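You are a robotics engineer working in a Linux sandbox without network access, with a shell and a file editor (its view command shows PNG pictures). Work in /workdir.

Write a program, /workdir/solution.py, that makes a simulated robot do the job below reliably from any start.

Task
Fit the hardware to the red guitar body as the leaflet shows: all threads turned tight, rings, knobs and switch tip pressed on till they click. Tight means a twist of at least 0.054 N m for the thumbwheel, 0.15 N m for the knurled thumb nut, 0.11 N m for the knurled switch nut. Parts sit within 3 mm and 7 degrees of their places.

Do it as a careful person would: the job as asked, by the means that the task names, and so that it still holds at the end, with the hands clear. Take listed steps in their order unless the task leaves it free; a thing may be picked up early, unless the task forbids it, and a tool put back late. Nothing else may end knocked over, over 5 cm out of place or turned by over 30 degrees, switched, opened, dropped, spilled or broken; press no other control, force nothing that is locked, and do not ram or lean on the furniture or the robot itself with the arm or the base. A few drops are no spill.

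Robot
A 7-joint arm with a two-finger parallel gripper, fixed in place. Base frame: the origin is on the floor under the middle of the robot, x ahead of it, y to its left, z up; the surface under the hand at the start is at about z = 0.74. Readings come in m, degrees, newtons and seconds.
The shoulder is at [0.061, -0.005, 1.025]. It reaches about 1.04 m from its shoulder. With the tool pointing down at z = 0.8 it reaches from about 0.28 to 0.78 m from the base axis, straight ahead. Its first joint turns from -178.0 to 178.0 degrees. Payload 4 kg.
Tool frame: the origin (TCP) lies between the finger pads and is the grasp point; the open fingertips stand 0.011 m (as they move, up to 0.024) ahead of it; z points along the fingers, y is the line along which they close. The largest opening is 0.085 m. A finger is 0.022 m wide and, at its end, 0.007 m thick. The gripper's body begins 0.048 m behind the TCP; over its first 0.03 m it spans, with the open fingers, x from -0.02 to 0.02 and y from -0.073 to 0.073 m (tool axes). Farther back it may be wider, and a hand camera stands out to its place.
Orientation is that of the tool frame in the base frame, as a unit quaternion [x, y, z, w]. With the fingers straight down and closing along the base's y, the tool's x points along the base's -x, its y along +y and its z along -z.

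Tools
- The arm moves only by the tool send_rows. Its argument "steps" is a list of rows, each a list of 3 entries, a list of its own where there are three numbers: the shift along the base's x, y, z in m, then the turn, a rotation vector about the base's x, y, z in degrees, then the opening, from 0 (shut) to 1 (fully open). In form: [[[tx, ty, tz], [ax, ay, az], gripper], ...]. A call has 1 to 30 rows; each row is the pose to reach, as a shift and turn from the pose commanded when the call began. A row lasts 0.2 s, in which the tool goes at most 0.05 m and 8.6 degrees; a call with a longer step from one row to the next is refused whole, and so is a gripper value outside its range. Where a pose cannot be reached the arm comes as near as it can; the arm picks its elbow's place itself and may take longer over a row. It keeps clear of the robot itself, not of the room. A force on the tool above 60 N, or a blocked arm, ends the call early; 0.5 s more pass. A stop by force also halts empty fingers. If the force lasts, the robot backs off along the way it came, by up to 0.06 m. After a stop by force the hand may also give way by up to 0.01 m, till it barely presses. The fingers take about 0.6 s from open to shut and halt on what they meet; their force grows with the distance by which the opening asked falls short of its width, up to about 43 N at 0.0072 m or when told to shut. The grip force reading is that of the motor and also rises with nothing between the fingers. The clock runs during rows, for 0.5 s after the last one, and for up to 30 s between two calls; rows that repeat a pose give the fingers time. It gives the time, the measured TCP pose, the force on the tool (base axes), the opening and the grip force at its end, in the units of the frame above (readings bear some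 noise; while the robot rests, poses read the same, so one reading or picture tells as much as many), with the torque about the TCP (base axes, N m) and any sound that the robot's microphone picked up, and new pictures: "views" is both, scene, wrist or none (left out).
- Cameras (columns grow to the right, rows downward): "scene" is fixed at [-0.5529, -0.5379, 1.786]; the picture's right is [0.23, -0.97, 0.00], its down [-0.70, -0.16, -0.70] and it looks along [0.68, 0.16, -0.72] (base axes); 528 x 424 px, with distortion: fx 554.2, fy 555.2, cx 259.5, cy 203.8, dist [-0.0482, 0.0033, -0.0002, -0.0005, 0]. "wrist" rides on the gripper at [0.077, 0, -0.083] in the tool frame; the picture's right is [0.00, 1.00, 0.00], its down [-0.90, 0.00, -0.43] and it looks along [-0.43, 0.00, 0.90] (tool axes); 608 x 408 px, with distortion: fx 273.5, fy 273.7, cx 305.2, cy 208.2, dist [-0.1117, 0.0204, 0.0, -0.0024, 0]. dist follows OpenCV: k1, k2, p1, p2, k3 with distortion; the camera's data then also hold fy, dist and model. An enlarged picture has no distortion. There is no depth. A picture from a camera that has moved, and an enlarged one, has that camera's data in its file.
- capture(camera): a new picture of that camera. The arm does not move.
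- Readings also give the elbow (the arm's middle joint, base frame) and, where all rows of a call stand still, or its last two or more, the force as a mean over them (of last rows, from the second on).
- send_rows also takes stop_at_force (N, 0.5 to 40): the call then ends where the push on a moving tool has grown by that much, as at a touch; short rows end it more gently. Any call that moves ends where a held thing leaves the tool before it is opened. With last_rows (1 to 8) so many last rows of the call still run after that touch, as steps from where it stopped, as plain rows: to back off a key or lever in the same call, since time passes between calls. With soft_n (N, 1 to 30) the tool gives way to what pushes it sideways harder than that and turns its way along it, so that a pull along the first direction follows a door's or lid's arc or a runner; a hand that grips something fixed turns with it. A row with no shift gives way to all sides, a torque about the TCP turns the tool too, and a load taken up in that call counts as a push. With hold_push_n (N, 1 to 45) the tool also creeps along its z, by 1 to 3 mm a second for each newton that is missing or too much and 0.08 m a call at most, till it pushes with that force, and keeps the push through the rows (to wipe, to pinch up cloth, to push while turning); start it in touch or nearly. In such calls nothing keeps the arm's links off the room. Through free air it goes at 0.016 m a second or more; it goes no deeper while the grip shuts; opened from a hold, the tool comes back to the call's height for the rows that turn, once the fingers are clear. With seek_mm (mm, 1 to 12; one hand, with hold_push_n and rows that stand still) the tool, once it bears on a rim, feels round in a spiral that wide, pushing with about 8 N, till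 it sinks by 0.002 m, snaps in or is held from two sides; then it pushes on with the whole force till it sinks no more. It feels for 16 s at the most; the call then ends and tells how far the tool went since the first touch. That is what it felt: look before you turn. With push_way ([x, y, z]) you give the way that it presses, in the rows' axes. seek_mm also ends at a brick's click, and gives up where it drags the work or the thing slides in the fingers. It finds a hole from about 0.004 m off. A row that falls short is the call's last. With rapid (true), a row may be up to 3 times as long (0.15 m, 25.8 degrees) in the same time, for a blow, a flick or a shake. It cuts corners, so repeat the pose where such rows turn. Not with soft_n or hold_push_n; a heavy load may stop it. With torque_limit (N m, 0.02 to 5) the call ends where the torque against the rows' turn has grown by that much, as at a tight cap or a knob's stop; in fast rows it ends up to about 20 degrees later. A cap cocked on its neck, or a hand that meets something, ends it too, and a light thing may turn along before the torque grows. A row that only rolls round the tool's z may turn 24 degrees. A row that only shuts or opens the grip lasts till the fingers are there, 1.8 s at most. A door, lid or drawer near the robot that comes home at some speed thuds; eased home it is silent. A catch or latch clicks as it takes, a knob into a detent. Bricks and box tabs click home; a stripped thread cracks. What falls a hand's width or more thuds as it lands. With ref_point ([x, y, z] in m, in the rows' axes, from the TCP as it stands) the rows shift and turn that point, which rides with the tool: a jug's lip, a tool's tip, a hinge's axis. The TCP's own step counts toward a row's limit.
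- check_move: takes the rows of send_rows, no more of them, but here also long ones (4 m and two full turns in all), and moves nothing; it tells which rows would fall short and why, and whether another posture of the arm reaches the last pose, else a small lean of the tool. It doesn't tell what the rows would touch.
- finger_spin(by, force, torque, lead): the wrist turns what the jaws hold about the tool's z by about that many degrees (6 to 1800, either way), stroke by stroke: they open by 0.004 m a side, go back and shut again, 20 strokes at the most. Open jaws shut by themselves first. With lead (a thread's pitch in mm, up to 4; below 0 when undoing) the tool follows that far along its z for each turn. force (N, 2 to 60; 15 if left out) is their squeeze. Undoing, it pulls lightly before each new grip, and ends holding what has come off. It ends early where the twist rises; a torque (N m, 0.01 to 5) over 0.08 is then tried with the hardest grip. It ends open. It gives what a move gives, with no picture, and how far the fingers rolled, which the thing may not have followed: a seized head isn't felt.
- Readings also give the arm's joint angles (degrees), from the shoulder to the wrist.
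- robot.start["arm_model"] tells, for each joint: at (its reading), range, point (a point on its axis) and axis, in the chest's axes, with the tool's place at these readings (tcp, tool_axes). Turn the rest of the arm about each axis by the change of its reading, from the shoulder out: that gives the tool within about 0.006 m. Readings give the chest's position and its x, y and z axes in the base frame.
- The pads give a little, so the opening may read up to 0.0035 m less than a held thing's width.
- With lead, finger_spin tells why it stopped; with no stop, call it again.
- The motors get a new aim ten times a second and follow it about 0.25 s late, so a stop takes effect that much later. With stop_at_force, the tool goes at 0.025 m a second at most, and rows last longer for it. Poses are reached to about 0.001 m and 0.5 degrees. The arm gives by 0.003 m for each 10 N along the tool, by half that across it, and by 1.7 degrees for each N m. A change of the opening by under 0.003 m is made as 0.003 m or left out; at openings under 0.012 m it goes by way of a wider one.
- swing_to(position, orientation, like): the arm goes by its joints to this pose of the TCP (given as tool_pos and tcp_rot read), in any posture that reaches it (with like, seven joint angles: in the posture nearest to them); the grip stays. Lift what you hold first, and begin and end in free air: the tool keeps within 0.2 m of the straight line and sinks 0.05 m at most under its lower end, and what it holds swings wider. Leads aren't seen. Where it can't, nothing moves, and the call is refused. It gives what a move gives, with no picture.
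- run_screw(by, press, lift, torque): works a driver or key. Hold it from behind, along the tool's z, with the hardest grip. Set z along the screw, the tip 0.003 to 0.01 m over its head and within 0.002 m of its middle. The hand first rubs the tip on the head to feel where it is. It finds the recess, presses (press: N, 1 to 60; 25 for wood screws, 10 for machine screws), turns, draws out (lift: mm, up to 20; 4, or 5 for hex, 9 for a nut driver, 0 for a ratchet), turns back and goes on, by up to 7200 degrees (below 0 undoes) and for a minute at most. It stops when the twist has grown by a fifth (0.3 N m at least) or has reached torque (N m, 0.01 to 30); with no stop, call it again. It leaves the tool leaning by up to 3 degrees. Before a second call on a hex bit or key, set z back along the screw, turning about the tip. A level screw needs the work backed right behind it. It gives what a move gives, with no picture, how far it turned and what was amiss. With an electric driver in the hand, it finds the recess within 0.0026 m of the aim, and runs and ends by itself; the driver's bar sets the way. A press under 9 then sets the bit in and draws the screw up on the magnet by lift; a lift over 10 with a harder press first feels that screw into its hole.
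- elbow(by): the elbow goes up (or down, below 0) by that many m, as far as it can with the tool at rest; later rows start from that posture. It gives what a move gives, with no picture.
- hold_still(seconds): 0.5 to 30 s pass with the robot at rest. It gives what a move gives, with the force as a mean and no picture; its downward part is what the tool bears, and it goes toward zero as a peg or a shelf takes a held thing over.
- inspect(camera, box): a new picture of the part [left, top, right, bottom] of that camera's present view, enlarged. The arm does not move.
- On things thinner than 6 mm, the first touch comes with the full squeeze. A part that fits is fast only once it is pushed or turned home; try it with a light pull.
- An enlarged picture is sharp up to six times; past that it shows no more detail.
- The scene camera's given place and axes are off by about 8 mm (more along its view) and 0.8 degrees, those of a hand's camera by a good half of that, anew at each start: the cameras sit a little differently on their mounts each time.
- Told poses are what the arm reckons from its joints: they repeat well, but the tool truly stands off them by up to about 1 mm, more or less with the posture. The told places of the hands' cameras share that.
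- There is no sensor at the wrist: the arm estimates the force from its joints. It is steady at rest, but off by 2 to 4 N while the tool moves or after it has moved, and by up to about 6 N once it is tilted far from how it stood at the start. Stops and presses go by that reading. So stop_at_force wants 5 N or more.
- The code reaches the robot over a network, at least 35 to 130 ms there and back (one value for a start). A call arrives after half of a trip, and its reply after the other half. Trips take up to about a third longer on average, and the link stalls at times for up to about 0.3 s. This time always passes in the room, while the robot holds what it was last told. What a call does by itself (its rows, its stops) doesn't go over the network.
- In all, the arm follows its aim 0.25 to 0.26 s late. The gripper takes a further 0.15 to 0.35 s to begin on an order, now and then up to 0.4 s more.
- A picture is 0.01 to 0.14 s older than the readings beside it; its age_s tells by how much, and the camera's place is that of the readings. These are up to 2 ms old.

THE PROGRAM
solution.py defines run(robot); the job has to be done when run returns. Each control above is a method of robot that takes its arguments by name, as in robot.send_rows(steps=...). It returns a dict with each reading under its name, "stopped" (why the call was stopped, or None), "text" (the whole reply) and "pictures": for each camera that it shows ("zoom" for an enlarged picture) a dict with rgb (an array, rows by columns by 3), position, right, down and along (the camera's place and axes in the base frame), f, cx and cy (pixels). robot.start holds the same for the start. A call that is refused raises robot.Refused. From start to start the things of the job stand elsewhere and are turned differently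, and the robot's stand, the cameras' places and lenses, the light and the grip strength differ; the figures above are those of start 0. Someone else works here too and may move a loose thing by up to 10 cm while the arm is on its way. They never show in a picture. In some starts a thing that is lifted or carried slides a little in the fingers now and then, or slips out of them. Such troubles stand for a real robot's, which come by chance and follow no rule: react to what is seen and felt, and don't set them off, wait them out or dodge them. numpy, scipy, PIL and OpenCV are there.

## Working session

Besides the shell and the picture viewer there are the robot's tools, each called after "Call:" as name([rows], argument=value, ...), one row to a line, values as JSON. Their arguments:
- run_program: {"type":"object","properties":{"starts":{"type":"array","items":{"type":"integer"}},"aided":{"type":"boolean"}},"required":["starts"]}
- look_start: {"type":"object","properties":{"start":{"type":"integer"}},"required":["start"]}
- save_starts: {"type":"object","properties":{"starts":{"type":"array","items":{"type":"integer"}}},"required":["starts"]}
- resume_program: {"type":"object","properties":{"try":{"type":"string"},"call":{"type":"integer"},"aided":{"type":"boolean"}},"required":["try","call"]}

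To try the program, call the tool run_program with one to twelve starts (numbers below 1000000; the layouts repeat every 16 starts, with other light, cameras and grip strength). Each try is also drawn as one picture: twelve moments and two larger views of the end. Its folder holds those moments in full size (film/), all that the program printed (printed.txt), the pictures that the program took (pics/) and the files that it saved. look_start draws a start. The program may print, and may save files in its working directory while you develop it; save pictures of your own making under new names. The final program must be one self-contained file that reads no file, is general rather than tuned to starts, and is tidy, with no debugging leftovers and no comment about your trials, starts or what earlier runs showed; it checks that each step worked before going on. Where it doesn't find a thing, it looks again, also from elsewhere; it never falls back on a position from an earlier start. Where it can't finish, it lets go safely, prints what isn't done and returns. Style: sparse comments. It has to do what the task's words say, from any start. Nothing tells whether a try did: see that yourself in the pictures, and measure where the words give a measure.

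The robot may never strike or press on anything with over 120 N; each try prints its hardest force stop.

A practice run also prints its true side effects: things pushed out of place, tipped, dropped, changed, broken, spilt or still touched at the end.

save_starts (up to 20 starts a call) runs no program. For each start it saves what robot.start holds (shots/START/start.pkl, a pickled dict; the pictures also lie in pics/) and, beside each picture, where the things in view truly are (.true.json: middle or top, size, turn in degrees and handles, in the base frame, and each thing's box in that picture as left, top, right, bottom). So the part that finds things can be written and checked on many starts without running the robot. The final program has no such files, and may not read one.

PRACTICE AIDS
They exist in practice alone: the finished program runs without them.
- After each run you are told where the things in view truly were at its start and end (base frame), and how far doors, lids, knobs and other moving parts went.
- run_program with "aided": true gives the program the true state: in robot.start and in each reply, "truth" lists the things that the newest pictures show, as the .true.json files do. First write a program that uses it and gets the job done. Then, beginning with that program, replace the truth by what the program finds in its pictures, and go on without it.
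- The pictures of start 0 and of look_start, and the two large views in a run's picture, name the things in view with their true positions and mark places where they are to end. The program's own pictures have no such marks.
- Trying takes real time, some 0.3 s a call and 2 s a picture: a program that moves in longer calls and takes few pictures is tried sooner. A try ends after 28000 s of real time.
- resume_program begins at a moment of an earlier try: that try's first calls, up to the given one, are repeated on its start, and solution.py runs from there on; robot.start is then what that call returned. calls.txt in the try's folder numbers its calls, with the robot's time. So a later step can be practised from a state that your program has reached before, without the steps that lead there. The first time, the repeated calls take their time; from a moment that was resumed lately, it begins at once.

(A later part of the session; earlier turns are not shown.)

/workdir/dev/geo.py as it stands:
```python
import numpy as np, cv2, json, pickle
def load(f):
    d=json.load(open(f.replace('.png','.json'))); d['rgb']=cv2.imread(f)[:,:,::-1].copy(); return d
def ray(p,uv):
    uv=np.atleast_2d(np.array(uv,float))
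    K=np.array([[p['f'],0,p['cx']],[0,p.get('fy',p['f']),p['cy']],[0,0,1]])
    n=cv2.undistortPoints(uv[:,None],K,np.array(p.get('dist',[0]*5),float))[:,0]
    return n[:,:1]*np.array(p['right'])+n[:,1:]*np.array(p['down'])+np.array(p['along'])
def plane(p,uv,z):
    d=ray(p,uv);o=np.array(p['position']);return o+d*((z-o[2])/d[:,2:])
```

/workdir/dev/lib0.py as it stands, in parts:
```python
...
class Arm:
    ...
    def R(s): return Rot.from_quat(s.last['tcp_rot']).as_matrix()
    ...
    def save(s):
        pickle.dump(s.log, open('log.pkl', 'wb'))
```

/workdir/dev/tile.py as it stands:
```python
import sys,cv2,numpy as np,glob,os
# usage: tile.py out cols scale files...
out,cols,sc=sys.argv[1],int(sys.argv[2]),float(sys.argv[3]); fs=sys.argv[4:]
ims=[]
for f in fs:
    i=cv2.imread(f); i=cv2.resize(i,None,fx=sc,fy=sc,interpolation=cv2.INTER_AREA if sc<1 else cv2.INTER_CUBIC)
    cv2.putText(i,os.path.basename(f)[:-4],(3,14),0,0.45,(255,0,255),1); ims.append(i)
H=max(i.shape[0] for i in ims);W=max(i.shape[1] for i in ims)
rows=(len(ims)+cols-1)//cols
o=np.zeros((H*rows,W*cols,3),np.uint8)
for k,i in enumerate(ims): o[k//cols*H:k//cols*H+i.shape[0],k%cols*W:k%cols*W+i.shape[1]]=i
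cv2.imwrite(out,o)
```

```bash
cd /workdir
cat > dev/fit0.py <<'E'
import numpy as np, cv2, pickle
from scipy.spatial.transform import Rotation as Rot
from scipy.optimize import least_squares
np.set_printoptions(precision=3,suppress=True,linewidth=170)
def pose(v):
    T=np.eye(4);T[:3,:3]=Rot.from_rotvec(v[3:6]).as_matrix();T[:3,3]=v[:3];return T
def ap(T,P): return P@T[:3,:3].T+T[:3,3]
class V:
    def __init__(s,e):
        p=e['pic'];s.rgb=p['rgb'];s.f=p['f'];s.c=np.array([p['cx'],p['cy']]);s.e=e
        s.T=np.eye(4);s.T[:3,:3]=Rot.from_matrix(np.array([p['right'],p['down'],p['along']]).T).as_matrix();s.T[:3,3]=p['position']
        s.img=cv2.GaussianBlur(s.rgb.astype(np.float32),(0,0),.9)
    def proj(s,P,M=np.eye(4)):
        q=ap(np.linalg.inv(s.T@M),P);return q[:,:2]/q[:,2:]*s.f+s.c
def rrect(a,b,r,step=.002):
    pts=[]
    for k,(sx,sy) in enumerate([(1,1),(-1,1),(-1,-1),(1,-1)]):
        t=np.linspace(0,np.pi/2,5)+k*np.pi/2
        pts+=list(np.c_[sx*(a/2-r)+r*np.cos(t),sy*(b/2-r)+r*np.sin(t)])
    return np.array(pts)
def find(v,uv,n,reach):
    d=np.arange(-reach-2,reach+2.01,.5);t=np.c_[-n[:,1],n[:,0]]
    S=0
    for k in(-1.5,0,1.5):
        g=(uv+k*t)[:,None]+d[None,:,None]*n[:,None]
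        S=S+cv2.remap(v.img,g.astype(np.float32),None,cv2.INTER_CUBIC,borderMode=cv2.BORDER_REPLICATE)/3
    G=np.linalg.norm(S[:,2:]-S[:,:-2],axis=2);d=d[1:-1]
    pk=(G[:,1:-1]>=G[:,2:])&(G[:,1:-1]>=G[:,:-2])
    sc=np.where(pk,np.sqrt(G[:,1:-1])*np.exp(-.5*(d[1:-1]/(reach*.7))**2),0)
    i=sc.argmax(1)+1;r=np.arange(len(i));a,b,c=G[r,i-1],G[r,i],G[r,i+1]
    off=d[i]+.5*np.clip(.5*(a-c)/np.minimum(a-2*b+c,-1e-6),-1,1)
    ok=(b>4)&(sc.max(1)>0)&(uv[:,0]>5)&(uv[:,0]<602)&(uv[:,1]>5)&(uv[:,1]<403)
    return uv+off[:,None]*n,ok
def solve(views,model,x0,prior,reaches,verbose=True):
    # model(x,k)-> (P,T,M)
    x=np.array(x0,float)
    for reach in reaches:
        obs=[]
        for k,v in enumerate(views):
            P,T,M=model(x,k);uv=v.proj(P,M);t=v.proj(P+1e-4*T,M)-uv;t/=np.linalg.norm(t,axis=1)[:,None]+1e-12;n=np.c_[t[:,1],-t[:,0]]
            q,ok=find(v,uv,n,reach);obs.append((q[ok],n[ok],ok))
        def res(x,split=False):
            o=[]
            for k,v in enumerate(views):
                P,T,M=model(x,k);q,n,ok=obs[k];o.append(((v.proj(P[ok],M)-q)*n).sum(1))
            return o if split else np.concatenate(o+[(x-x0)/prior])
        x=least_squares(res,x,loss='cauchy',f_scale=max(.4,reach/6),x_scale=np.minimum(prior,.01),max_nfev=15).x
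    if verbose: print('med res px',[round(float(np.median(np.abs(r))),2) for r in res(x,True)])
    return x
def draw(views,model,x,out,cols=3,sc=1):
    ims=[]
    for k,v in enumerate(views):
        P,T,M=model(x,k);im=np.ascontiguousarray(v.rgb[:,:,::-1])
        for u in v.proj(P,M):
            if abs(u).max()<2000: cv2.circle(im,tuple(int(a) for a in np.round(u*16)),12,(0,255,0),-1,cv2.LINE_AA,4)
        ims.append(cv2.resize(im,None,fx=sc,fy=sc,interpolation=cv2.INTER_AREA))
    while len(ims)%cols: ims.append(ims[0]*0)
    cv2.imwrite(out,np.vstack([np.hstack(ims[i:i+cols]) for i in range(0,len(ims),cols)]))
E
cat > dev/m1.py <<'E'
from fit0 import *
L=pickle.load(open('/workdir/runs/006_start1/log.pkl','rb'))
views=[V(e) for e in L[:7]]
def cav(a,b,du):
    P=[];T=[]
    s=np.linspace(-1,1,25)
    for c in(-du/2,du/2):
        for sg in(-1,1):
            P+=[np.c_[c+sg*a/2+0*s,s*(b/2-.005),0*s],np.c_[c+s*(a/2-.005),sg*b/2+0*s,0*s]];T+=[np.tile([0,1.,0],(25,1)),np.tile([1.,0,0],(25,1))]
    return np.vstack(P),np.vstack(T)
def model(x,k):
    P,T=cav(*x[12:15]);B=pose(np.r_[x[6:9],0,0,x[11]])@pose(np.r_[0,0,0,x[9:11],0])
    return ap(B,P),T@B[:3,:3].T,pose(x[:6])
x0=np.r_[np.zeros(6),.572,-.025,.787,0,0,-np.pi/2,.040,.072,.090]
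pr=np.r_[[.02]*3,[.05]*3,[.1]*3,.01,.01,1,[.1]*3]
x=solve(views,model,x0,pr,[25,20,15,10,6,4,3,2])
print(x*1e3)
np.save('/workdir/v/x1.npy',x)
draw(views,model,x,'/workdir/v/a.png',4,.7)
E
cd dev; python3 m1.py
```

```text
med res px [0.07, 0.13, 0.07, 0.11, 0.34, 0.6, 0.18]
[   -3.308    -1.324     1.608     1.344    -2.234     3.819   573.404   -21.06    785.298     1.046     0.212 -1574.745    39.286    71.198    89.936]
```

```bash
cd /workdir/dev; cat > m2.py <<'E'
from m1 import *
x1=x.copy();x1[12:15]=[.0392,.0712,.090]
Mn=np.array([[0,-.9028,-.4301],[1,0,0],[0,-.4301,.9028]])
for k,v in enumerate(views):
    def m(y,_): 
        z=x1.copy();z[6:12]+=y;return model(z,0)
    y=solve([v],m,np.zeros(6),np.r_[[.01]*3,1e-5,1e-5,.02],[4,3,2],False)
    e=v.e;R=v.T[:3,:3]@Mn.T
    d=(v.T[:3,3]-R@[.077,0,-.0824]-e['p'])*1e3
    print(k,y*1e3,d)
E
python3 m2.py
```

```text
med res px [0.07, 0.13, 0.07, 0.11, 0.34, 0.6, 0.18]
[   -3.308    -1.324     1.608     1.344    -2.234     3.819   573.404   -21.06    785.298     1.046     0.212 -1574.745    39.286    71.198    89.936]
0 [ 0.019 -0.034  0.082 -0.    -0.    -0.078] [-0.957 -0.147 -0.034]
1 [-0.071  0.007 -0.431  0.     0.    -0.539] [-0.856  0.015 -0.345]
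2 [-0.049 -0.061 -0.094 -0.    -0.    -0.046] [-0.889 -0.315 -0.175]
3 [ 0.016  0.016 -0.079  0.     0.     0.378] [-0.51  -0.297 -0.107]
4 [-0.163  0.106 -0.021  0.    -0.    -0.104] [-0.813 -0.092 -0.382]
5 [ 0.26  -0.261  0.226 -0.    -0.    -0.19 ] [-0.248 -0.423  0.107]
6 [ 0.035 -0.086  0.201  0.    -0.    -0.227] [-0.638 -0.141  0.001]
```

```bash
cd /workdir/dev; cat > m3.py <<'E'
from fit0 import *
L=pickle.load(open('/workdir/runs/006_start1/log.pkl','rb'))[7:43]
ims=[]
for i in (0,2,4,6,8,10,12,13,14,15,17,19,27,29,31):
    im=L[i]['pic']['rgb'][40:370,140:470,::-1].copy();cv2.putText(im,str(i),(3,14),0,.5,(0,255,0));ims.append(im)
cv2.imwrite('/workdir/v/a.png',np.vstack([np.hstack(ims[i:i+5]) for i in (0,5,10)]))
E
python3 m3.py
```

```text
(no output)
```

View /workdir/v/a.png

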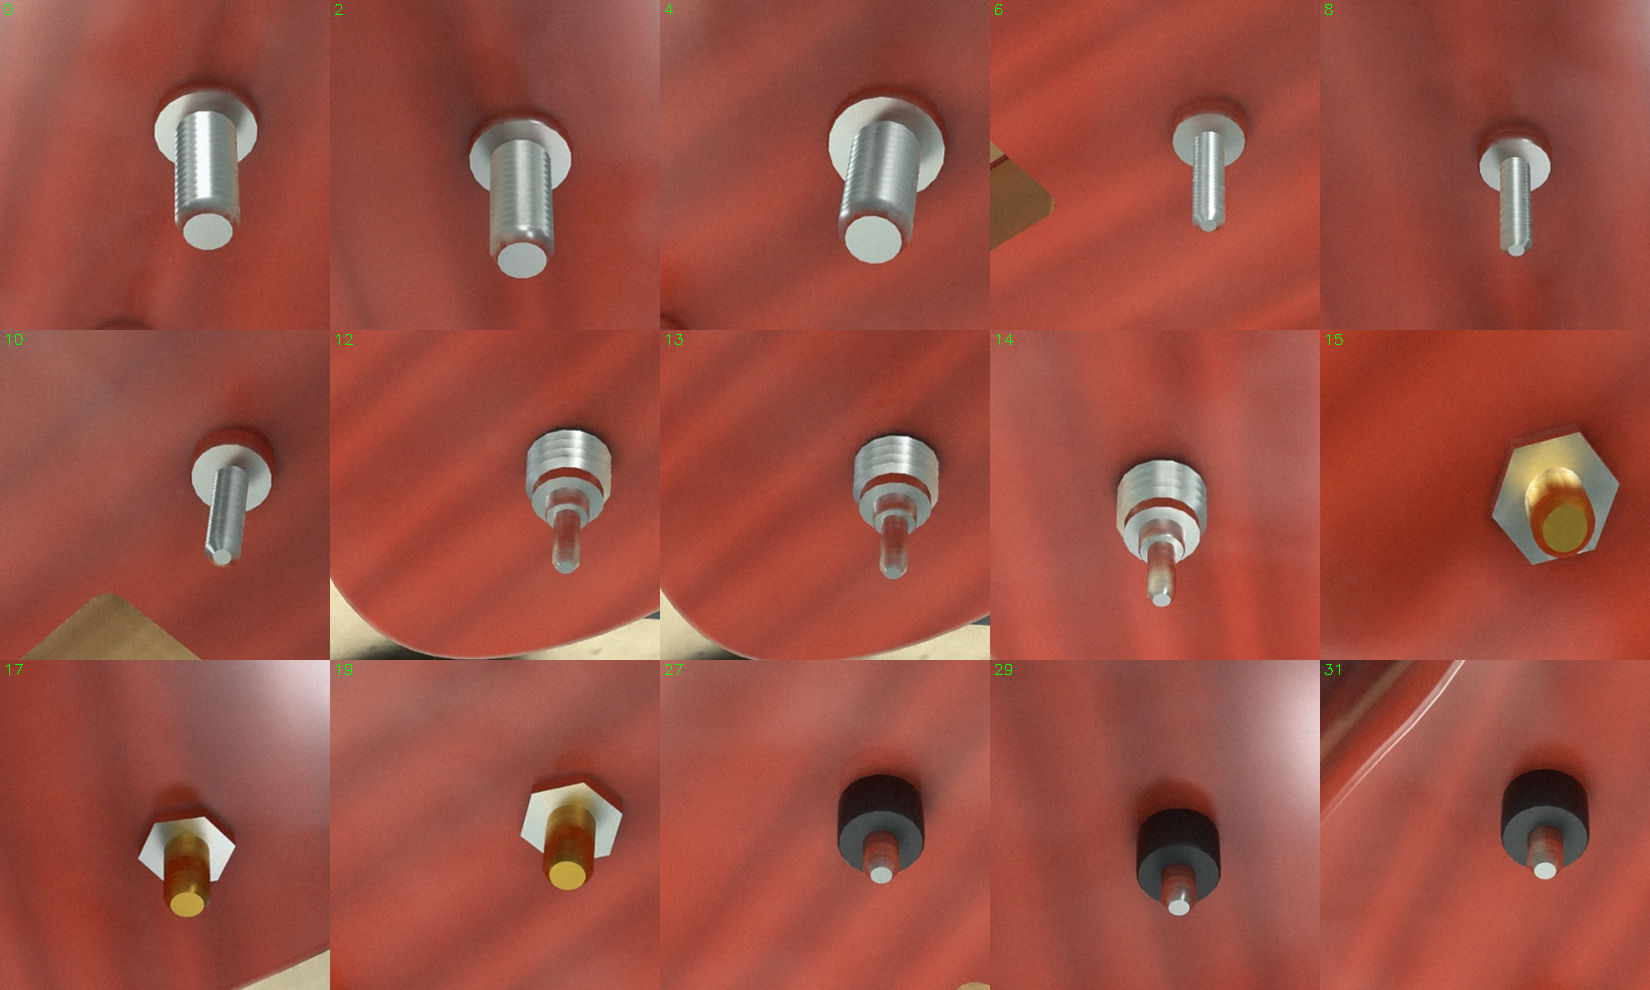

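```bash
cd /workdir/dev; cat > m4.py <<'E'
from fit0 import *
L=pickle.load(open('/workdir/runs/006_start1/log.pkl','rb'))
x1=np.load('/workdir/v/x1.npy');M=pose(x1[:6]);B=pose(np.r_[x1[6:9],0,0,x1[11]])@pose(np.r_[0,0,0,x1[9:11],0])
S=[[.614,.11,.795],[.532,.11,.795],[.61,.065,.795],[.535,.065,.795],[.662,-.154,.795],[.488,.153,.79],[.458,.109,.79],[.459,.059,.79],[.479,.01,.79],[.511,-.029,.79],[.488,-.078,.79],[.504,-.119,.79]]
kinds=['stud']*2+['post']*2+['sw']+['pot']*4+['peg']*3
D={'stud':[(.0031,.016,.026),(.007,0.001,.004)],'post':[(.0012,.014,.026),(.005,.001,.005)],'sw':[(.0012,.018,.03),(.0052,.006,.012),(.003,.009,.015)],'pot':[(.0022,.009,.018)],'peg':[(.0014,.009,.018),(.006,.004,.009)]}
def grad(v):
    gx=cv2.Sobel(v.img,cv2.CV_32F,1,0)/8;gy=cv2.Sobel(v.img,cv2.CV_32F,0,1)/8
    return cv2.GaussianBlur(np.sqrt((gx*gx+gy*gy).sum(2)),(0,0),1)
t=np.linspace(0,2*np.pi,40,endpoint=False);U=np.c_[np.cos(t),np.sin(t),0*t];TT=np.c_[-np.sin(t),np.cos(t),0*t]
from scipy.ndimage import map_coordinates
allv=[];ims=[]
for j,(P,kd) in enumerate(zip(S,kinds)):
    vs=[V(e) for e in L[7+3*j:10+3*j]];G=[np.minimum(grad(v),12) for v in vs]
    c0=ap(np.linalg.inv(B),np.array([P]))[0]
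    out=[]
    for r,z0,z1 in D[kd]:
        g=np.arange(-.007,.007,.0003);C=np.array(np.meshgrid(c0[0]+g,c0[1]+g,np.arange(z0,z1,.0004))).reshape(3,-1).T
        X=ap(B,(C[:,None]+r*U[None,::2]).reshape(-1,3));sc=0
        for v,g in zip(vs,G):
            uv=v.proj(X,M);sc=sc+map_coordinates(g,uv.T[::-1],order=0).reshape(len(C),-1).mean(1)
        c=C[sc.argmax()]
        def model(x,k): return ap(B,x[:3]+x[3]*U),TT@B[:3,:3].T,M
        x=solve(vs,model,np.r_[c,r],np.ones(4)*.01,[4,3,2],False);out.append(x*1e3)
    print(kd,*[o.round(2) for o in out])
E
python3 m4.py
```

```text
stud [-133.05   40.55   21.05    2.99] [-133.07   40.55    2.06    6.67]
stud [-132.95  -41.57   21.06    3.  ] [-133.06  -41.63    1.88    6.7 ]
post [-90.59  36.12  15.09   1.05] [-89.09  36.46   2.7    4.71]
post [-89.1  -37.44  19.03   0.99] [-89.04 -37.49   3.03   4.71]
sw [128.59  91.99  20.64   1.17] [129.22  92.56   7.85   5.01] [128.63  92.35  11.47   2.96]
pot [-176.58  -84.57   12.02    2.11]
pot [-133.34 -113.68   11.94    2.11]
pot [ -82.67 -113.35   11.95    2.11]
pot [-34.8  -92.33  12.17   2.11]
peg [  5.22 -61.02  13.11   1.31] [  5.2  -61.03   6.65   5.46]
peg [ 53.17 -83.88  13.11   1.32] [ 51.05 -84.72   3.86   5.89]
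peg [ 93.17 -68.68  13.1    1.31] [ 96.02 -68.51   4.26   6.05]
```

```bash
cd /workdir/dev; cat > m5.py <<'E'
from fit0 import *
L=pickle.load(open('/workdir/runs/006_start1/log.pkl','rb'))
x1=np.load('/workdir/v/x1.npy')
views=[V(e) for e in L[:43]]
Mn=np.array([[0,-.9028,-.4301],[1,0,0],[0,-.4301,.9028]])
D=[v.T[:3,3]-v.T[:3,:3]@Mn.T@[.077,0,-.0824]-v.e['p'] for v in views];print(np.mean(D,0)*1e3,np.std(D,0)*1e3)
for v,d in zip(views,D): v.T[:3,3]-=(d-np.mean(D,0))/2
F=np.array([[-133.05,40.55],[-132.95,-41.57],[-89.09,36.46],[-89.04,-37.49],[128.9,92.4],[-176.58,-84.57],[-133.34,-113.68],[-82.67,-113.35],[-34.8,-92.33],[5.22,-61.02],[53.17,-83.88],[93.17,-68.68]])/1e3
kinds=[0,0,1,1,2,3,3,3,3,4,4,4]
Z=np.array([[21,3,2,6.7],[19,1,3,4.7],[7.85,5,11.5,3],[12,2.1,12,2.1],[13.1,1.3,6.65,5.46]])/1e3
t=np.linspace(0,2*np.pi,24,endpoint=False);U=np.c_[np.cos(t),np.sin(t),0*t];TT=np.c_[-np.sin(t),np.cos(t),0*t]
def cav(a,b,du):
    P=[];T=[]
    s=np.linspace(-1,1,10)
    for c in(-du/2,du/2):
        for sg in(-1,1):
            P+=[np.c_[c+sg*a/2+0*s,s*(b/2-.005),0*s],np.c_[c+s*(a/2-.005),sg*b/2+0*s,0*s]];T+=[np.tile([0,1.,0],(10,1)),np.tile([1.,0,0],(10,1))]
    return np.vstack(P),np.vstack(T)
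def model(x,k):
    B=pose(np.r_[x[6:9],0,0,x[11]])@pose(np.r_[0,0,0,x[9:11],0])
    if k<7: P,T=cav(*x[12:15])
    else:
        j=(k-7)//3;f=x[15+2*j:17+2*j];z=x[39+4*kinds[j]:43+4*kinds[j]]
        P=np.vstack([np.r_[f,z[0]]+z[1]*U,np.r_[f,z[2]]+z[3]*U]);T=np.vstack([TT,TT])
    return ap(B,P),T@B[:3,:3].T,pose(x[:6])
x0=np.r_[x1,F.ravel(),Z.ravel()]
x=solve(views,model,x0,np.r_[[.02]*3,[.05]*3,[.1]*3,.01,.01,1,[.1]*47],[4,3,3,2])
print(x[:15]*1e3);print(x[15:39].reshape(-1,2).T*1e3);print(x[39:].reshape(-1,4)*1e3)
np.save('/workdir/v/x1b.npy',x)
E
time python3 m5.py
```

```text
[-0.616 -0.23  -0.132] [0.246 0.169 0.155]
med res px [0.11, 0.15, 0.09, 0.17, 0.17, 0.21, 0.17, 0.11, 0.21, 0.74, 0.21, 0.39, 0.13, 0.32, 0.13, 0.14, 0.14, 1.47, 0.27, 0.13, 0.27, 0.64, 0.15, 0.12, 0.08, 0.07, 1.53, 0.18, 1.07, 0.07, 0.08, 0.05, 0.24, 0.18, 0.16, 0.39, 0.99, 0.52, 0.5, 0.14, 0.33, 0.56, 0.15]
[   -3.166    -1.349     1.175     1.066    -2.64     -0.347   573.445   -21.157   785.076     0.343    -0.9   -1570.899    39.367    71.42     90.147]
[[-132.946 -133.162  -89.103  -89.182  128.821 -177.102 -134.021  -83.145  -35.213    4.901   52.838   92.703]
 [  40.994  -41.246   36.704  -37.113   91.813  -84.202 -113.302 -113.203  -92.178  -61.058  -84.1    -69.108]]
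[[21.422  3.007  2.353  6.702]
 [19.326  0.991  3.233  4.714]
 [ 8.973  4.998 11.932  2.863]
 [12.398  2.112 12.398  2.112]
 [13.329  1.314  7.296  5.21 ]]
real	0m9.946s
user	0m13.229s
sys	0m0.245s
```

```bash
cd /workdir
cd dev; cat > m6.py <<'E'
from geo import *
from fit0 import pose,ap
x=np.load('../v/x1b.npy');M=pose(x[:6]);B=pose(np.r_[x[6:9],0,0,x[11]])
p=load('../runs/004_start1/pics/004_wrist.png')
T=np.eye(4);T[:3,:3]=np.array([p['right'],p['down'],p['along']]).T;T[:3,3]=p['position'];T=T@M
u,v=np.meshgrid(np.arange(-500,450,1.),np.arange(300,-250,-1.))
P=ap(np.linalg.inv(T)@B,np.c_[u.ravel(),v.ravel(),0*u.ravel()-4]/1e3)
uv=cv2.projectPoints(P,np.zeros(3),np.zeros(3),np.array([[p['f'],0,p['cx']],[0,p['fy'],p['cy']],[0,0,1]]),np.array(p['dist']))[0].reshape(*u.shape,2).astype(np.float32)
im=cv2.remap(p['rgb'],uv,None,cv2.INTER_CUBIC)
f=im.astype(float);m=((f[...,0]>1.5*f[...,1])&(f[...,0]>70)).astype(np.uint8)
m[:300-188]=0
cv2.fillPoly(m,[np.array([[500-190,300+0],[500+80,300],[500+80,300+85],[500-20,300+110],[500-170,300+110]])],1)
m=cv2.morphologyEx(m,cv2.MORPH_CLOSE,np.ones((3,3)))
O=np.array([(-214,0),(-210,60),(-196,110),(-176,142),(-150,162),(-120,170),(-88,166),(-55,150),(-22,130),(10,120),(45,123),(80,134),(115,141),(148,136),(170,120),(177,96),(168,72),(148,54),(150,32),(150,-34),(110,-38),(101,-52),(112,-66),(138,-78),(150,-96),(142,-112),(115,-118),(80,-114),(45,-106),(10,-106),(-22,-118),(-55,-142),(-88,-156),(-120,-160),(-150,-153),(-176,-134),(-196,-104),(-210,-58)])
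o=im[:,:,::-1].copy()
for g in range(-500,450,50): cv2.line(o,(g+500,0),(g+500,550),(255,255,0) if g else (0,0,0),1)
for g in range(-250,300,50): cv2.line(o,(0,300-g),(950,300-g),(255,255,0) if g else (0,0,0),1)
o=cv2.resize(o[80:520,240:720],None,fx=2.2,fy=2.2)
cv2.polylines(o,[np.int32(np.c_[O[:,0]+260,220-O[:,1]]*2.2)],True,(0,255,0))
cv2.imwrite('../v/a.png',o)
E
python3 m6.py
```

```text
(no output)
```

View /workdir/v/a.png

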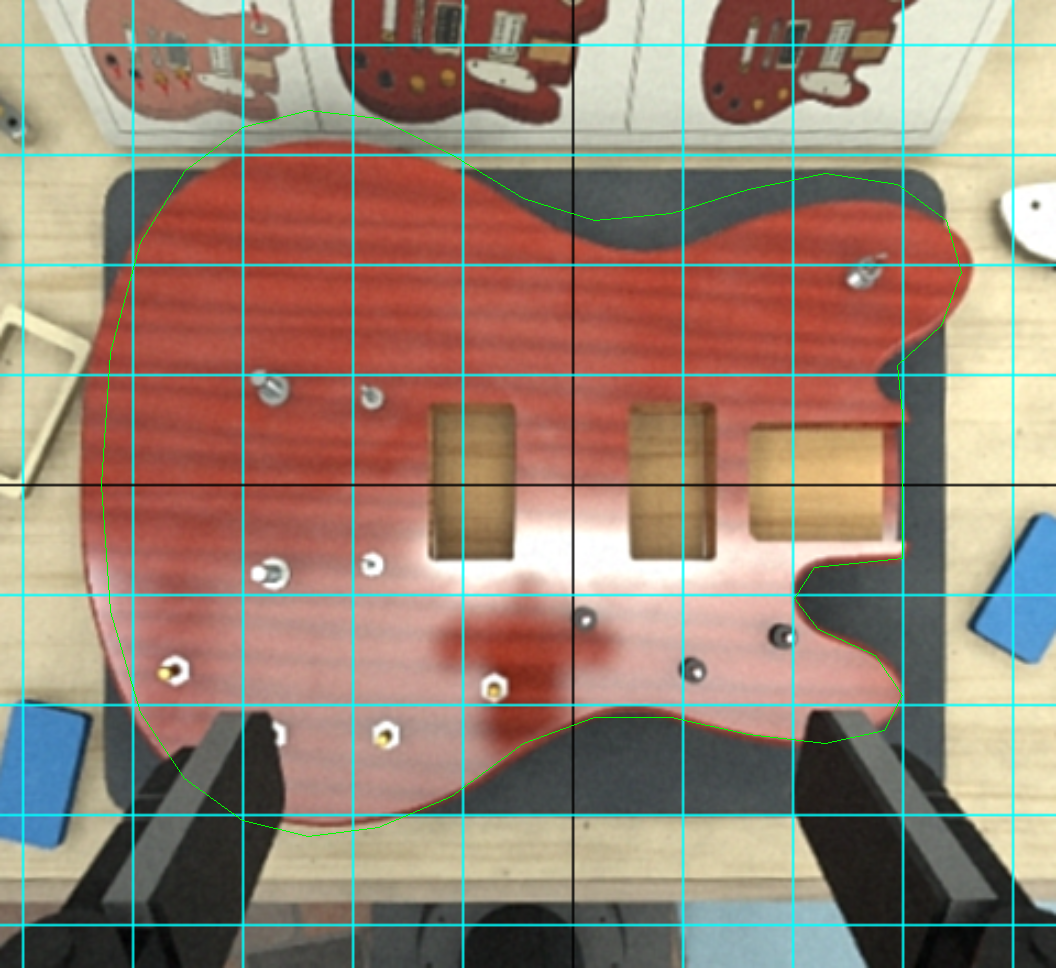

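```bash
cd /workdir; mkdir -p src; cat > src/10_geometry.py <<'E'
"""Fits the hardware to the red guitar body in the leaflet's order."""
import cv2
import numpy as np
from scipy import fft
from scipy.spatial.transform import Rotation

MM = 1e-3
TABLE_Z = 0.74
BODY_HEIGHT = 0.045
UP = np.array([0.0, 0.0, 1.0])


class Setback(Exception):
    """A step did not work out; it may be tried again."""


# ---------------------------------------------------------------- geometry

def frame(p=(0, 0, 0), rot=None):
    T = np.eye(4)
    T[:3, 3] = p
    if rot is not None:
        T[:3, :3] = rot
    return T


def rotation(vector):
    return cv2.Rodrigues(np.asarray(vector, float))[0]


def rotvec(R):
    return Rotation.from_matrix(R[:3, :3]).as_rotvec()


def about(axis, degrees):
    return frame(rot=rotation(np.eye(3)[axis] * np.radians(degrees)))


def level(p, yaw=0.0):
    return frame(p) @ about(2, yaw)


def nudge(v):
    return frame(v[:3], rotation(v[3:6]))


def inverse(T):
    return frame(-T[:3, :3].T @ T[:3, 3], T[:3, :3].T)


def carried(T, points):
    return np.asarray(points) @ T[:3, :3].T + T[:3, 3]


def lifted(T, height):
    return frame(UP * height) @ T


def unit(v):
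    return v / (np.linalg.norm(v, axis=-1, keepdims=True) + 1e-12)


def wrapped(degrees, period=360.0):
    return (degrees + period / 2) % period - period / 2


def heading(v):
    return np.degrees(np.arctan2(v[1], v[0]))


def tilt_of(T):
    return np.degrees(np.arccos(np.clip(abs(T[2, 2]), 0, 1)))


def apart(A, B):
    return np.linalg.norm(A[:3, 3] - B[:3, 3])


def arc(a, b):
    """Rotation vector that takes direction a to b the short way."""
    axis = np.cross(a, b)
    return unit(axis) * np.arctan2(np.linalg.norm(axis), np.dot(a, b))


def pointing(p, yaw, lean=0.0):
    """Tool pose, fingers down, camera side toward yaw; lean tips the fingers toward that side."""
    return level(p, yaw) @ about(0, 180) @ about(1, lean)


def circle(diameter, x=0.0, y=0.0, n=36):
    t = np.arange(n) * 2 * np.pi / n
    return np.c_[x + diameter / 2 * np.cos(t), y + diameter / 2 * np.sin(t)]


def rounded(a, b, r, x=0.0, y=0.0):
    corners = []
    for k, (sx, sy) in enumerate([(1, 1), (-1, 1), (-1, -1), (1, -1)]):
        t = np.linspace(0, np.pi / 2, 7) + k * np.pi / 2
        corners.append(np.c_[x + sx * (a / 2 - r) + r * np.cos(t), y + sy * (b / 2 - r) + r * np.sin(t)])
    return np.vstack(corners)


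def along(outline, z, step):
    """Evenly spaced points and tangents (m) on a closed outline given in mm."""
    ring = np.vstack([outline, outline[:1]]).astype(float)
    s = np.r_[0, np.cumsum(np.linalg.norm(np.diff(ring, axis=0), axis=1))]
    n = max(12, int(s[-1] / step))
    at = (np.arange(n) + 0.5) * s[-1] / n

    def point(t):
        return np.c_[np.interp(t % s[-1], s, ring[:, 0]), np.interp(t % s[-1], s, ring[:, 1]), np.full(n, z)]
    return point(at) * MM, unit(point(at + 0.3) - point(at - 0.3))


def grid(xs, ys, z=0.0):
    x, y = np.meshgrid(xs, ys)
    return np.stack([x, y, np.full_like(x, z, dtype=float)], axis=-1)

E
cat > src/20_view.py <<'E'

# ---------------------------------------------------------------- pictures

NOMINAL_MOUNT = frame([0.077, 0, -0.0824]) @ about(1, -25.47) @ about(2, 90)


def told_pose(picture):
    axes = np.array([picture[k] for k in ("right", "down", "along")]).T
    return frame(picture["position"], Rotation.from_matrix(axes).as_matrix())


class View:
    """A picture and the pose of its camera."""

    def __init__(self, picture, camera, tool=None, opening=None):
        self.rgb = picture["rgb"]
        self.smooth = cv2.GaussianBlur(self.rgb.astype(np.float32), (0, 0), 0.9)
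        self.size = np.array(self.rgb.shape[1::-1])
        self.f = picture["f"]
        self.centre = np.array([picture["cx"], picture["cy"]])
        self.k = picture.get("dist", (0, 0))[:2]
        self.camera, self.tool, self.opening = camera, tool, opening
        self.clear = np.ones(self.rgb.shape[:2], np.uint8)
        if tool is not None:
            for box in finger_boxes(opening, 0.001):
                self.blank(carried(tool, box))

    def blank(self, corners):
        hull = cv2.convexHull(np.clip(self.project(corners), -9000, 9000).astype(np.int32))
        cv2.fillConvexPoly(self.clear, hull, 0)

    def project(self, points, camera=None):
        q = carried(inverse(self.camera if camera is None else camera), points)
        n = q[..., :2] / np.maximum(q[..., 2:], 0.005)
        if self.k[0]:
            r2 = np.minimum((n * n).sum(-1, keepdims=True), 2.0)
            n = n * (1 + self.k[0] * r2 + self.k[1] * r2 * r2)
        return n * self.f + self.centre

    def shows(self, uv, margin=3):
        inside = ((uv >= margin) & (uv < self.size - 1 - margin)).all(-1)
        i = np.clip(uv, 0, self.size - 1).astype(int)
        return inside & (self.clear[i[..., 1], i[..., 0]] > 0)

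    def sample(self, uv):
        flat = uv.astype(np.float32).reshape(len(uv), -1, 2)
        colours = cv2.remap(self.smooth, flat, None, cv2.INTER_LINEAR, borderMode=cv2.BORDER_REPLICATE)
        return colours.reshape(uv.shape[:-1] + (3,))

    def rectified(self, points):
        uv = self.project(points)
        return self.sample(uv), self.shows(uv)


def fingertip(opening):
    """How far the fingertips stand ahead of the TCP."""
    return 0.011 + np.sqrt(0.0575 ** 2 - (opening / 2 - 0.0055) ** 2) - 0.044


def box(x, y, z):
    return np.array([(a, b, c) for a in x for b in y for c in z], float)


def finger_boxes(opening, grow=0.0):
    """Corners of convex pieces that enclose the two fingers, in the tool frame."""
    tip, y = fingertip(opening), opening / 2
    pad = box([-0.011 - grow, 0.011 + grow], [y - grow / 2, y + 0.0075 + grow], [tip - 0.038, tip + grow])
    back = np.vstack([box([-0.008 - grow, 0.008 + grow], [y + 0.006, y + 0.016 + grow], [tip - 0.012 + grow]),
                      box([-0.0135 - grow, 0.0135 + grow], [y, y + 0.021 + grow], [tip - 0.034])])
    link = np.vstack([box([-0.02, 0.02], [y, y + 0.024 + grow], [tip - 0.036]),
                      box([-0.02, 0.02], [0.0, y / 4 + 0.063], [-0.07])])
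    return [piece * (1, side, 1) for piece in (pad, back, link) for side in (1, -1)]


def correlate(field, templates):
    """Slides each centred template over the field."""
    h, w = field.shape
    size = [fft.next_fast_len(n + len(templates[0])) for n in (h, w)]
    spectrum = fft.fft2(field.astype(np.complex64), size)
    for template in templates:
        c = len(template) // 2
        kernel = fft.fft2(np.conj(template[::-1, ::-1]).astype(np.complex64), size)
        yield fft.ifft2(spectrum * kernel).real[c:c + h, c:c + w]

E
cat > dev/t_body.py <<'E'
import glob,pickle,time
exec(open('../src/10_geometry.py').read()+open('../src/20_view.py').read())
BODY_OUTLINE = np.array([
    (-224, 0), (-219, -58), (-203, -102), (-178, -134), (-150, -152), (-120, -156), (-88, -153), (-55, -141),
    (-20, -118), (15, -103), (45, -104), (80, -113), (115, -118), (141, -112), (150, -96), (138, -80),
    (110, -66), (101, -52), (110, -37), (152, -33), (152, 30), (140, 55), (172, 78), (182, 102), (165, 123),
    (135, 130), (100, 125), (65, 113), (30, 107), (-5, 115), (-45, 138), (-80, 152), (-115, 157), (-148, 152),
    (-178, 136), (-203, 104), (-219, 60)], float)
def rough_body(view):
    step = 0.006
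    xs, ys = np.arange(-0.6, 1.1, step), np.arange(-1.0, 1.0, step)
    rgb, seen = view.rectified(grid(xs, ys, TABLE_Z + 0.7 * BODY_HEIGHT))
    red = np.clip((rgb[..., 0] / (rgb[..., 1:].max(-1) + 8) - 1.3) / 0.3, 0, 1)
    field = (2 * red - 1) * seen
    yaws = np.arange(-180, 180, 3)
    templates = []
    for yaw in yaws:
        corners = carried(about(2, yaw), np.c_[BODY_OUTLINE, 0 * BODY_OUTLINE[:, 0]])[:, :2] * MM / step + 45
        inside = cv2.fillPoly(np.zeros((91, 91), np.uint8), [np.int32(np.round(corners))], 1)
        templates.append((2.0 * inside - cv2.dilate(inside, np.ones((7, 7)))) / inside.sum())
    score, yaw, at = max((s.max(), yaw, s.argmax()) for yaw, s in zip(yaws, correlate(field, templates)))
    row, col = divmod(at, len(xs))
    return score, level([xs[col], ys[row], TABLE_Z + BODY_HEIGHT], yaw)
if __name__=='__main__':
  for s in list(range(18))+[33,1001]:
    d=pickle.load(open(f'../shots/{s}/start.pkl','rb'));p=d['pictures']['scene'];t=time.time()
    sc,T=rough_body(View(p,told_pose(p)))
    print(s,round(sc,2),T[:2,3].round(3),round(heading(T[:3,0])),'robot in body',carried(inverse(T),[.06,0,0])[:2].round(3),round(time.time()-t,1))
E
cd dev; python3 t_body.py
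```

```text
0 0.94 [ 0.42  -0.352] -135 robot in body [ 0.006 -0.503] 0.2
1 0.96 [ 0.576 -0.022] -90 robot in body [-0.022 -0.516] 0.2
2 0.97 [ 0.438 -0.316] -138 robot in body [ 0.069 -0.488] 0.2
3 0.99 [ 0.324 -0.418] -135 robot in body [-0.109 -0.482] 0.2
4 1.02 [ 0.516 -0.154] -90 robot in body [-0.154 -0.456] 0.2
5 0.95 [ 0.354 -0.394] -135 robot in body [-0.071 -0.486] 0.2
6 0.95 [0.3   0.416] -45 robot in body [ 0.124 -0.464] 0.2
7 0.96 [ 0.318 -0.496] -132 robot in body [-0.196 -0.524] 0.2
8 0.93 [ 0.3   -0.448] -138 robot in body [-0.121 -0.494] 0.2
9 1.01 [ 0.348 -0.358] -135 robot in body [-0.049 -0.457] 0.2
10 1.06 [ 0.432 -0.436] -135 robot in body [-0.045 -0.571] 0.2
11 0.94 [ 0.372 -0.364] -138 robot in body [-0.012 -0.479] 0.2
12 1.03 [ 0.522 -0.172] -90 robot in body [-0.172 -0.462] 0.3
13 1.03 [ 0.432 -0.388] -135 robot in body [-0.011 -0.537] 0.2
14 1.01 [ 0.426 -0.472] -138 robot in body [-0.044 -0.596] 0.2
15 1.01 [ 0.258 -0.484] -135 robot in body [-0.202 -0.482] 0.2
16 0.97 [ 0.372 -0.352] -138 robot in body [-0.004 -0.47 ] 0.2
17 0.94 [0.582 0.038] -90 robot in body [ 0.038 -0.522] 0.2
33 1.07 [ 0.564 -0.022] -90 robot in body [-0.022 -0.504] 0.2
1001 0.64 [ 0.372 -0.382] -135 robot in body [-0.049 -0.491] 0.2
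```

```bash
cd /workdir/dev; cat > m7.py <<'E'
from geo import *
from fit0 import pose,ap,Rot
import glob
x=np.load('../v/x1b.npy');M=pose(x[:6])
def rect(f,c,yaw,z,w,h,s):
    p=load(f'../runs/005_start1/pics/{f}_zoom.png')
    T=np.eye(4);T[:3,:3]=np.array([p['right'],p['down'],p['along']]).T;T[:3,3]=p['position'];T=T@M
    u,v=np.meshgrid((np.arange(w*s+1)/s-w/2),(h/2-np.arange(h*s+1)/s))
    B=pose(np.r_[c,z,0,0,np.radians(yaw)])
    P=ap(np.linalg.inv(T)@B,np.c_[u.ravel(),v.ravel(),0*u.ravel()]/1e3)
    uv=(P[:,:2]/P[:,2:]*p['f']+[p['cx'],p['cy']]).reshape(*u.shape,2).astype(np.float32)
    o=cv2.remap(p['rgb'],uv,None,cv2.INTER_CUBIC)[:,:,::-1].copy();g=o.copy()
    for a in range(-w//2,w//2+1):
        if a%5==0: cv2.line(g,((a+w//2)*s,0),((a+w//2)*s,h*s),(255,0,0) if a%10==0 else (255,200,0),2 if a==0 else 1)
    for a in range(-h//2,h//2+1):
        if a%5==0: cv2.line(g,(0,(h//2-a)*s),(w*s,(h//2-a)*s),(255,0,0) if a%10==0 else (255,200,0),2 if a==0 else 1)
    return cv2.addWeighted(o,.7,g,.3,0)
A=[rect('018',[.703,-.298],-90,.751,130,60,7),rect('041',[.702,.321],-89,.748,130,30,7),rect('043',[.781,.284],-128,.750,130,30,7),rect('039',[.62,.258],-26,.747,130,60,7)]
Bm=[rect('022',[.48,-.343],16,.762,80,50,7),rect('034',[.439,.342],3,.762,80,50,7),rect('024',[.409,-.39],-90,.7445,80,40,7),rect('020',[.61,-.36],-90,.75,80,40,7)]
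a=np.vstack(A);b=np.vstack(Bm);cv2.imwrite('../v/a.png',np.hstack([a,b]))
E
python3 m7.py
```

```text
(no output)
```

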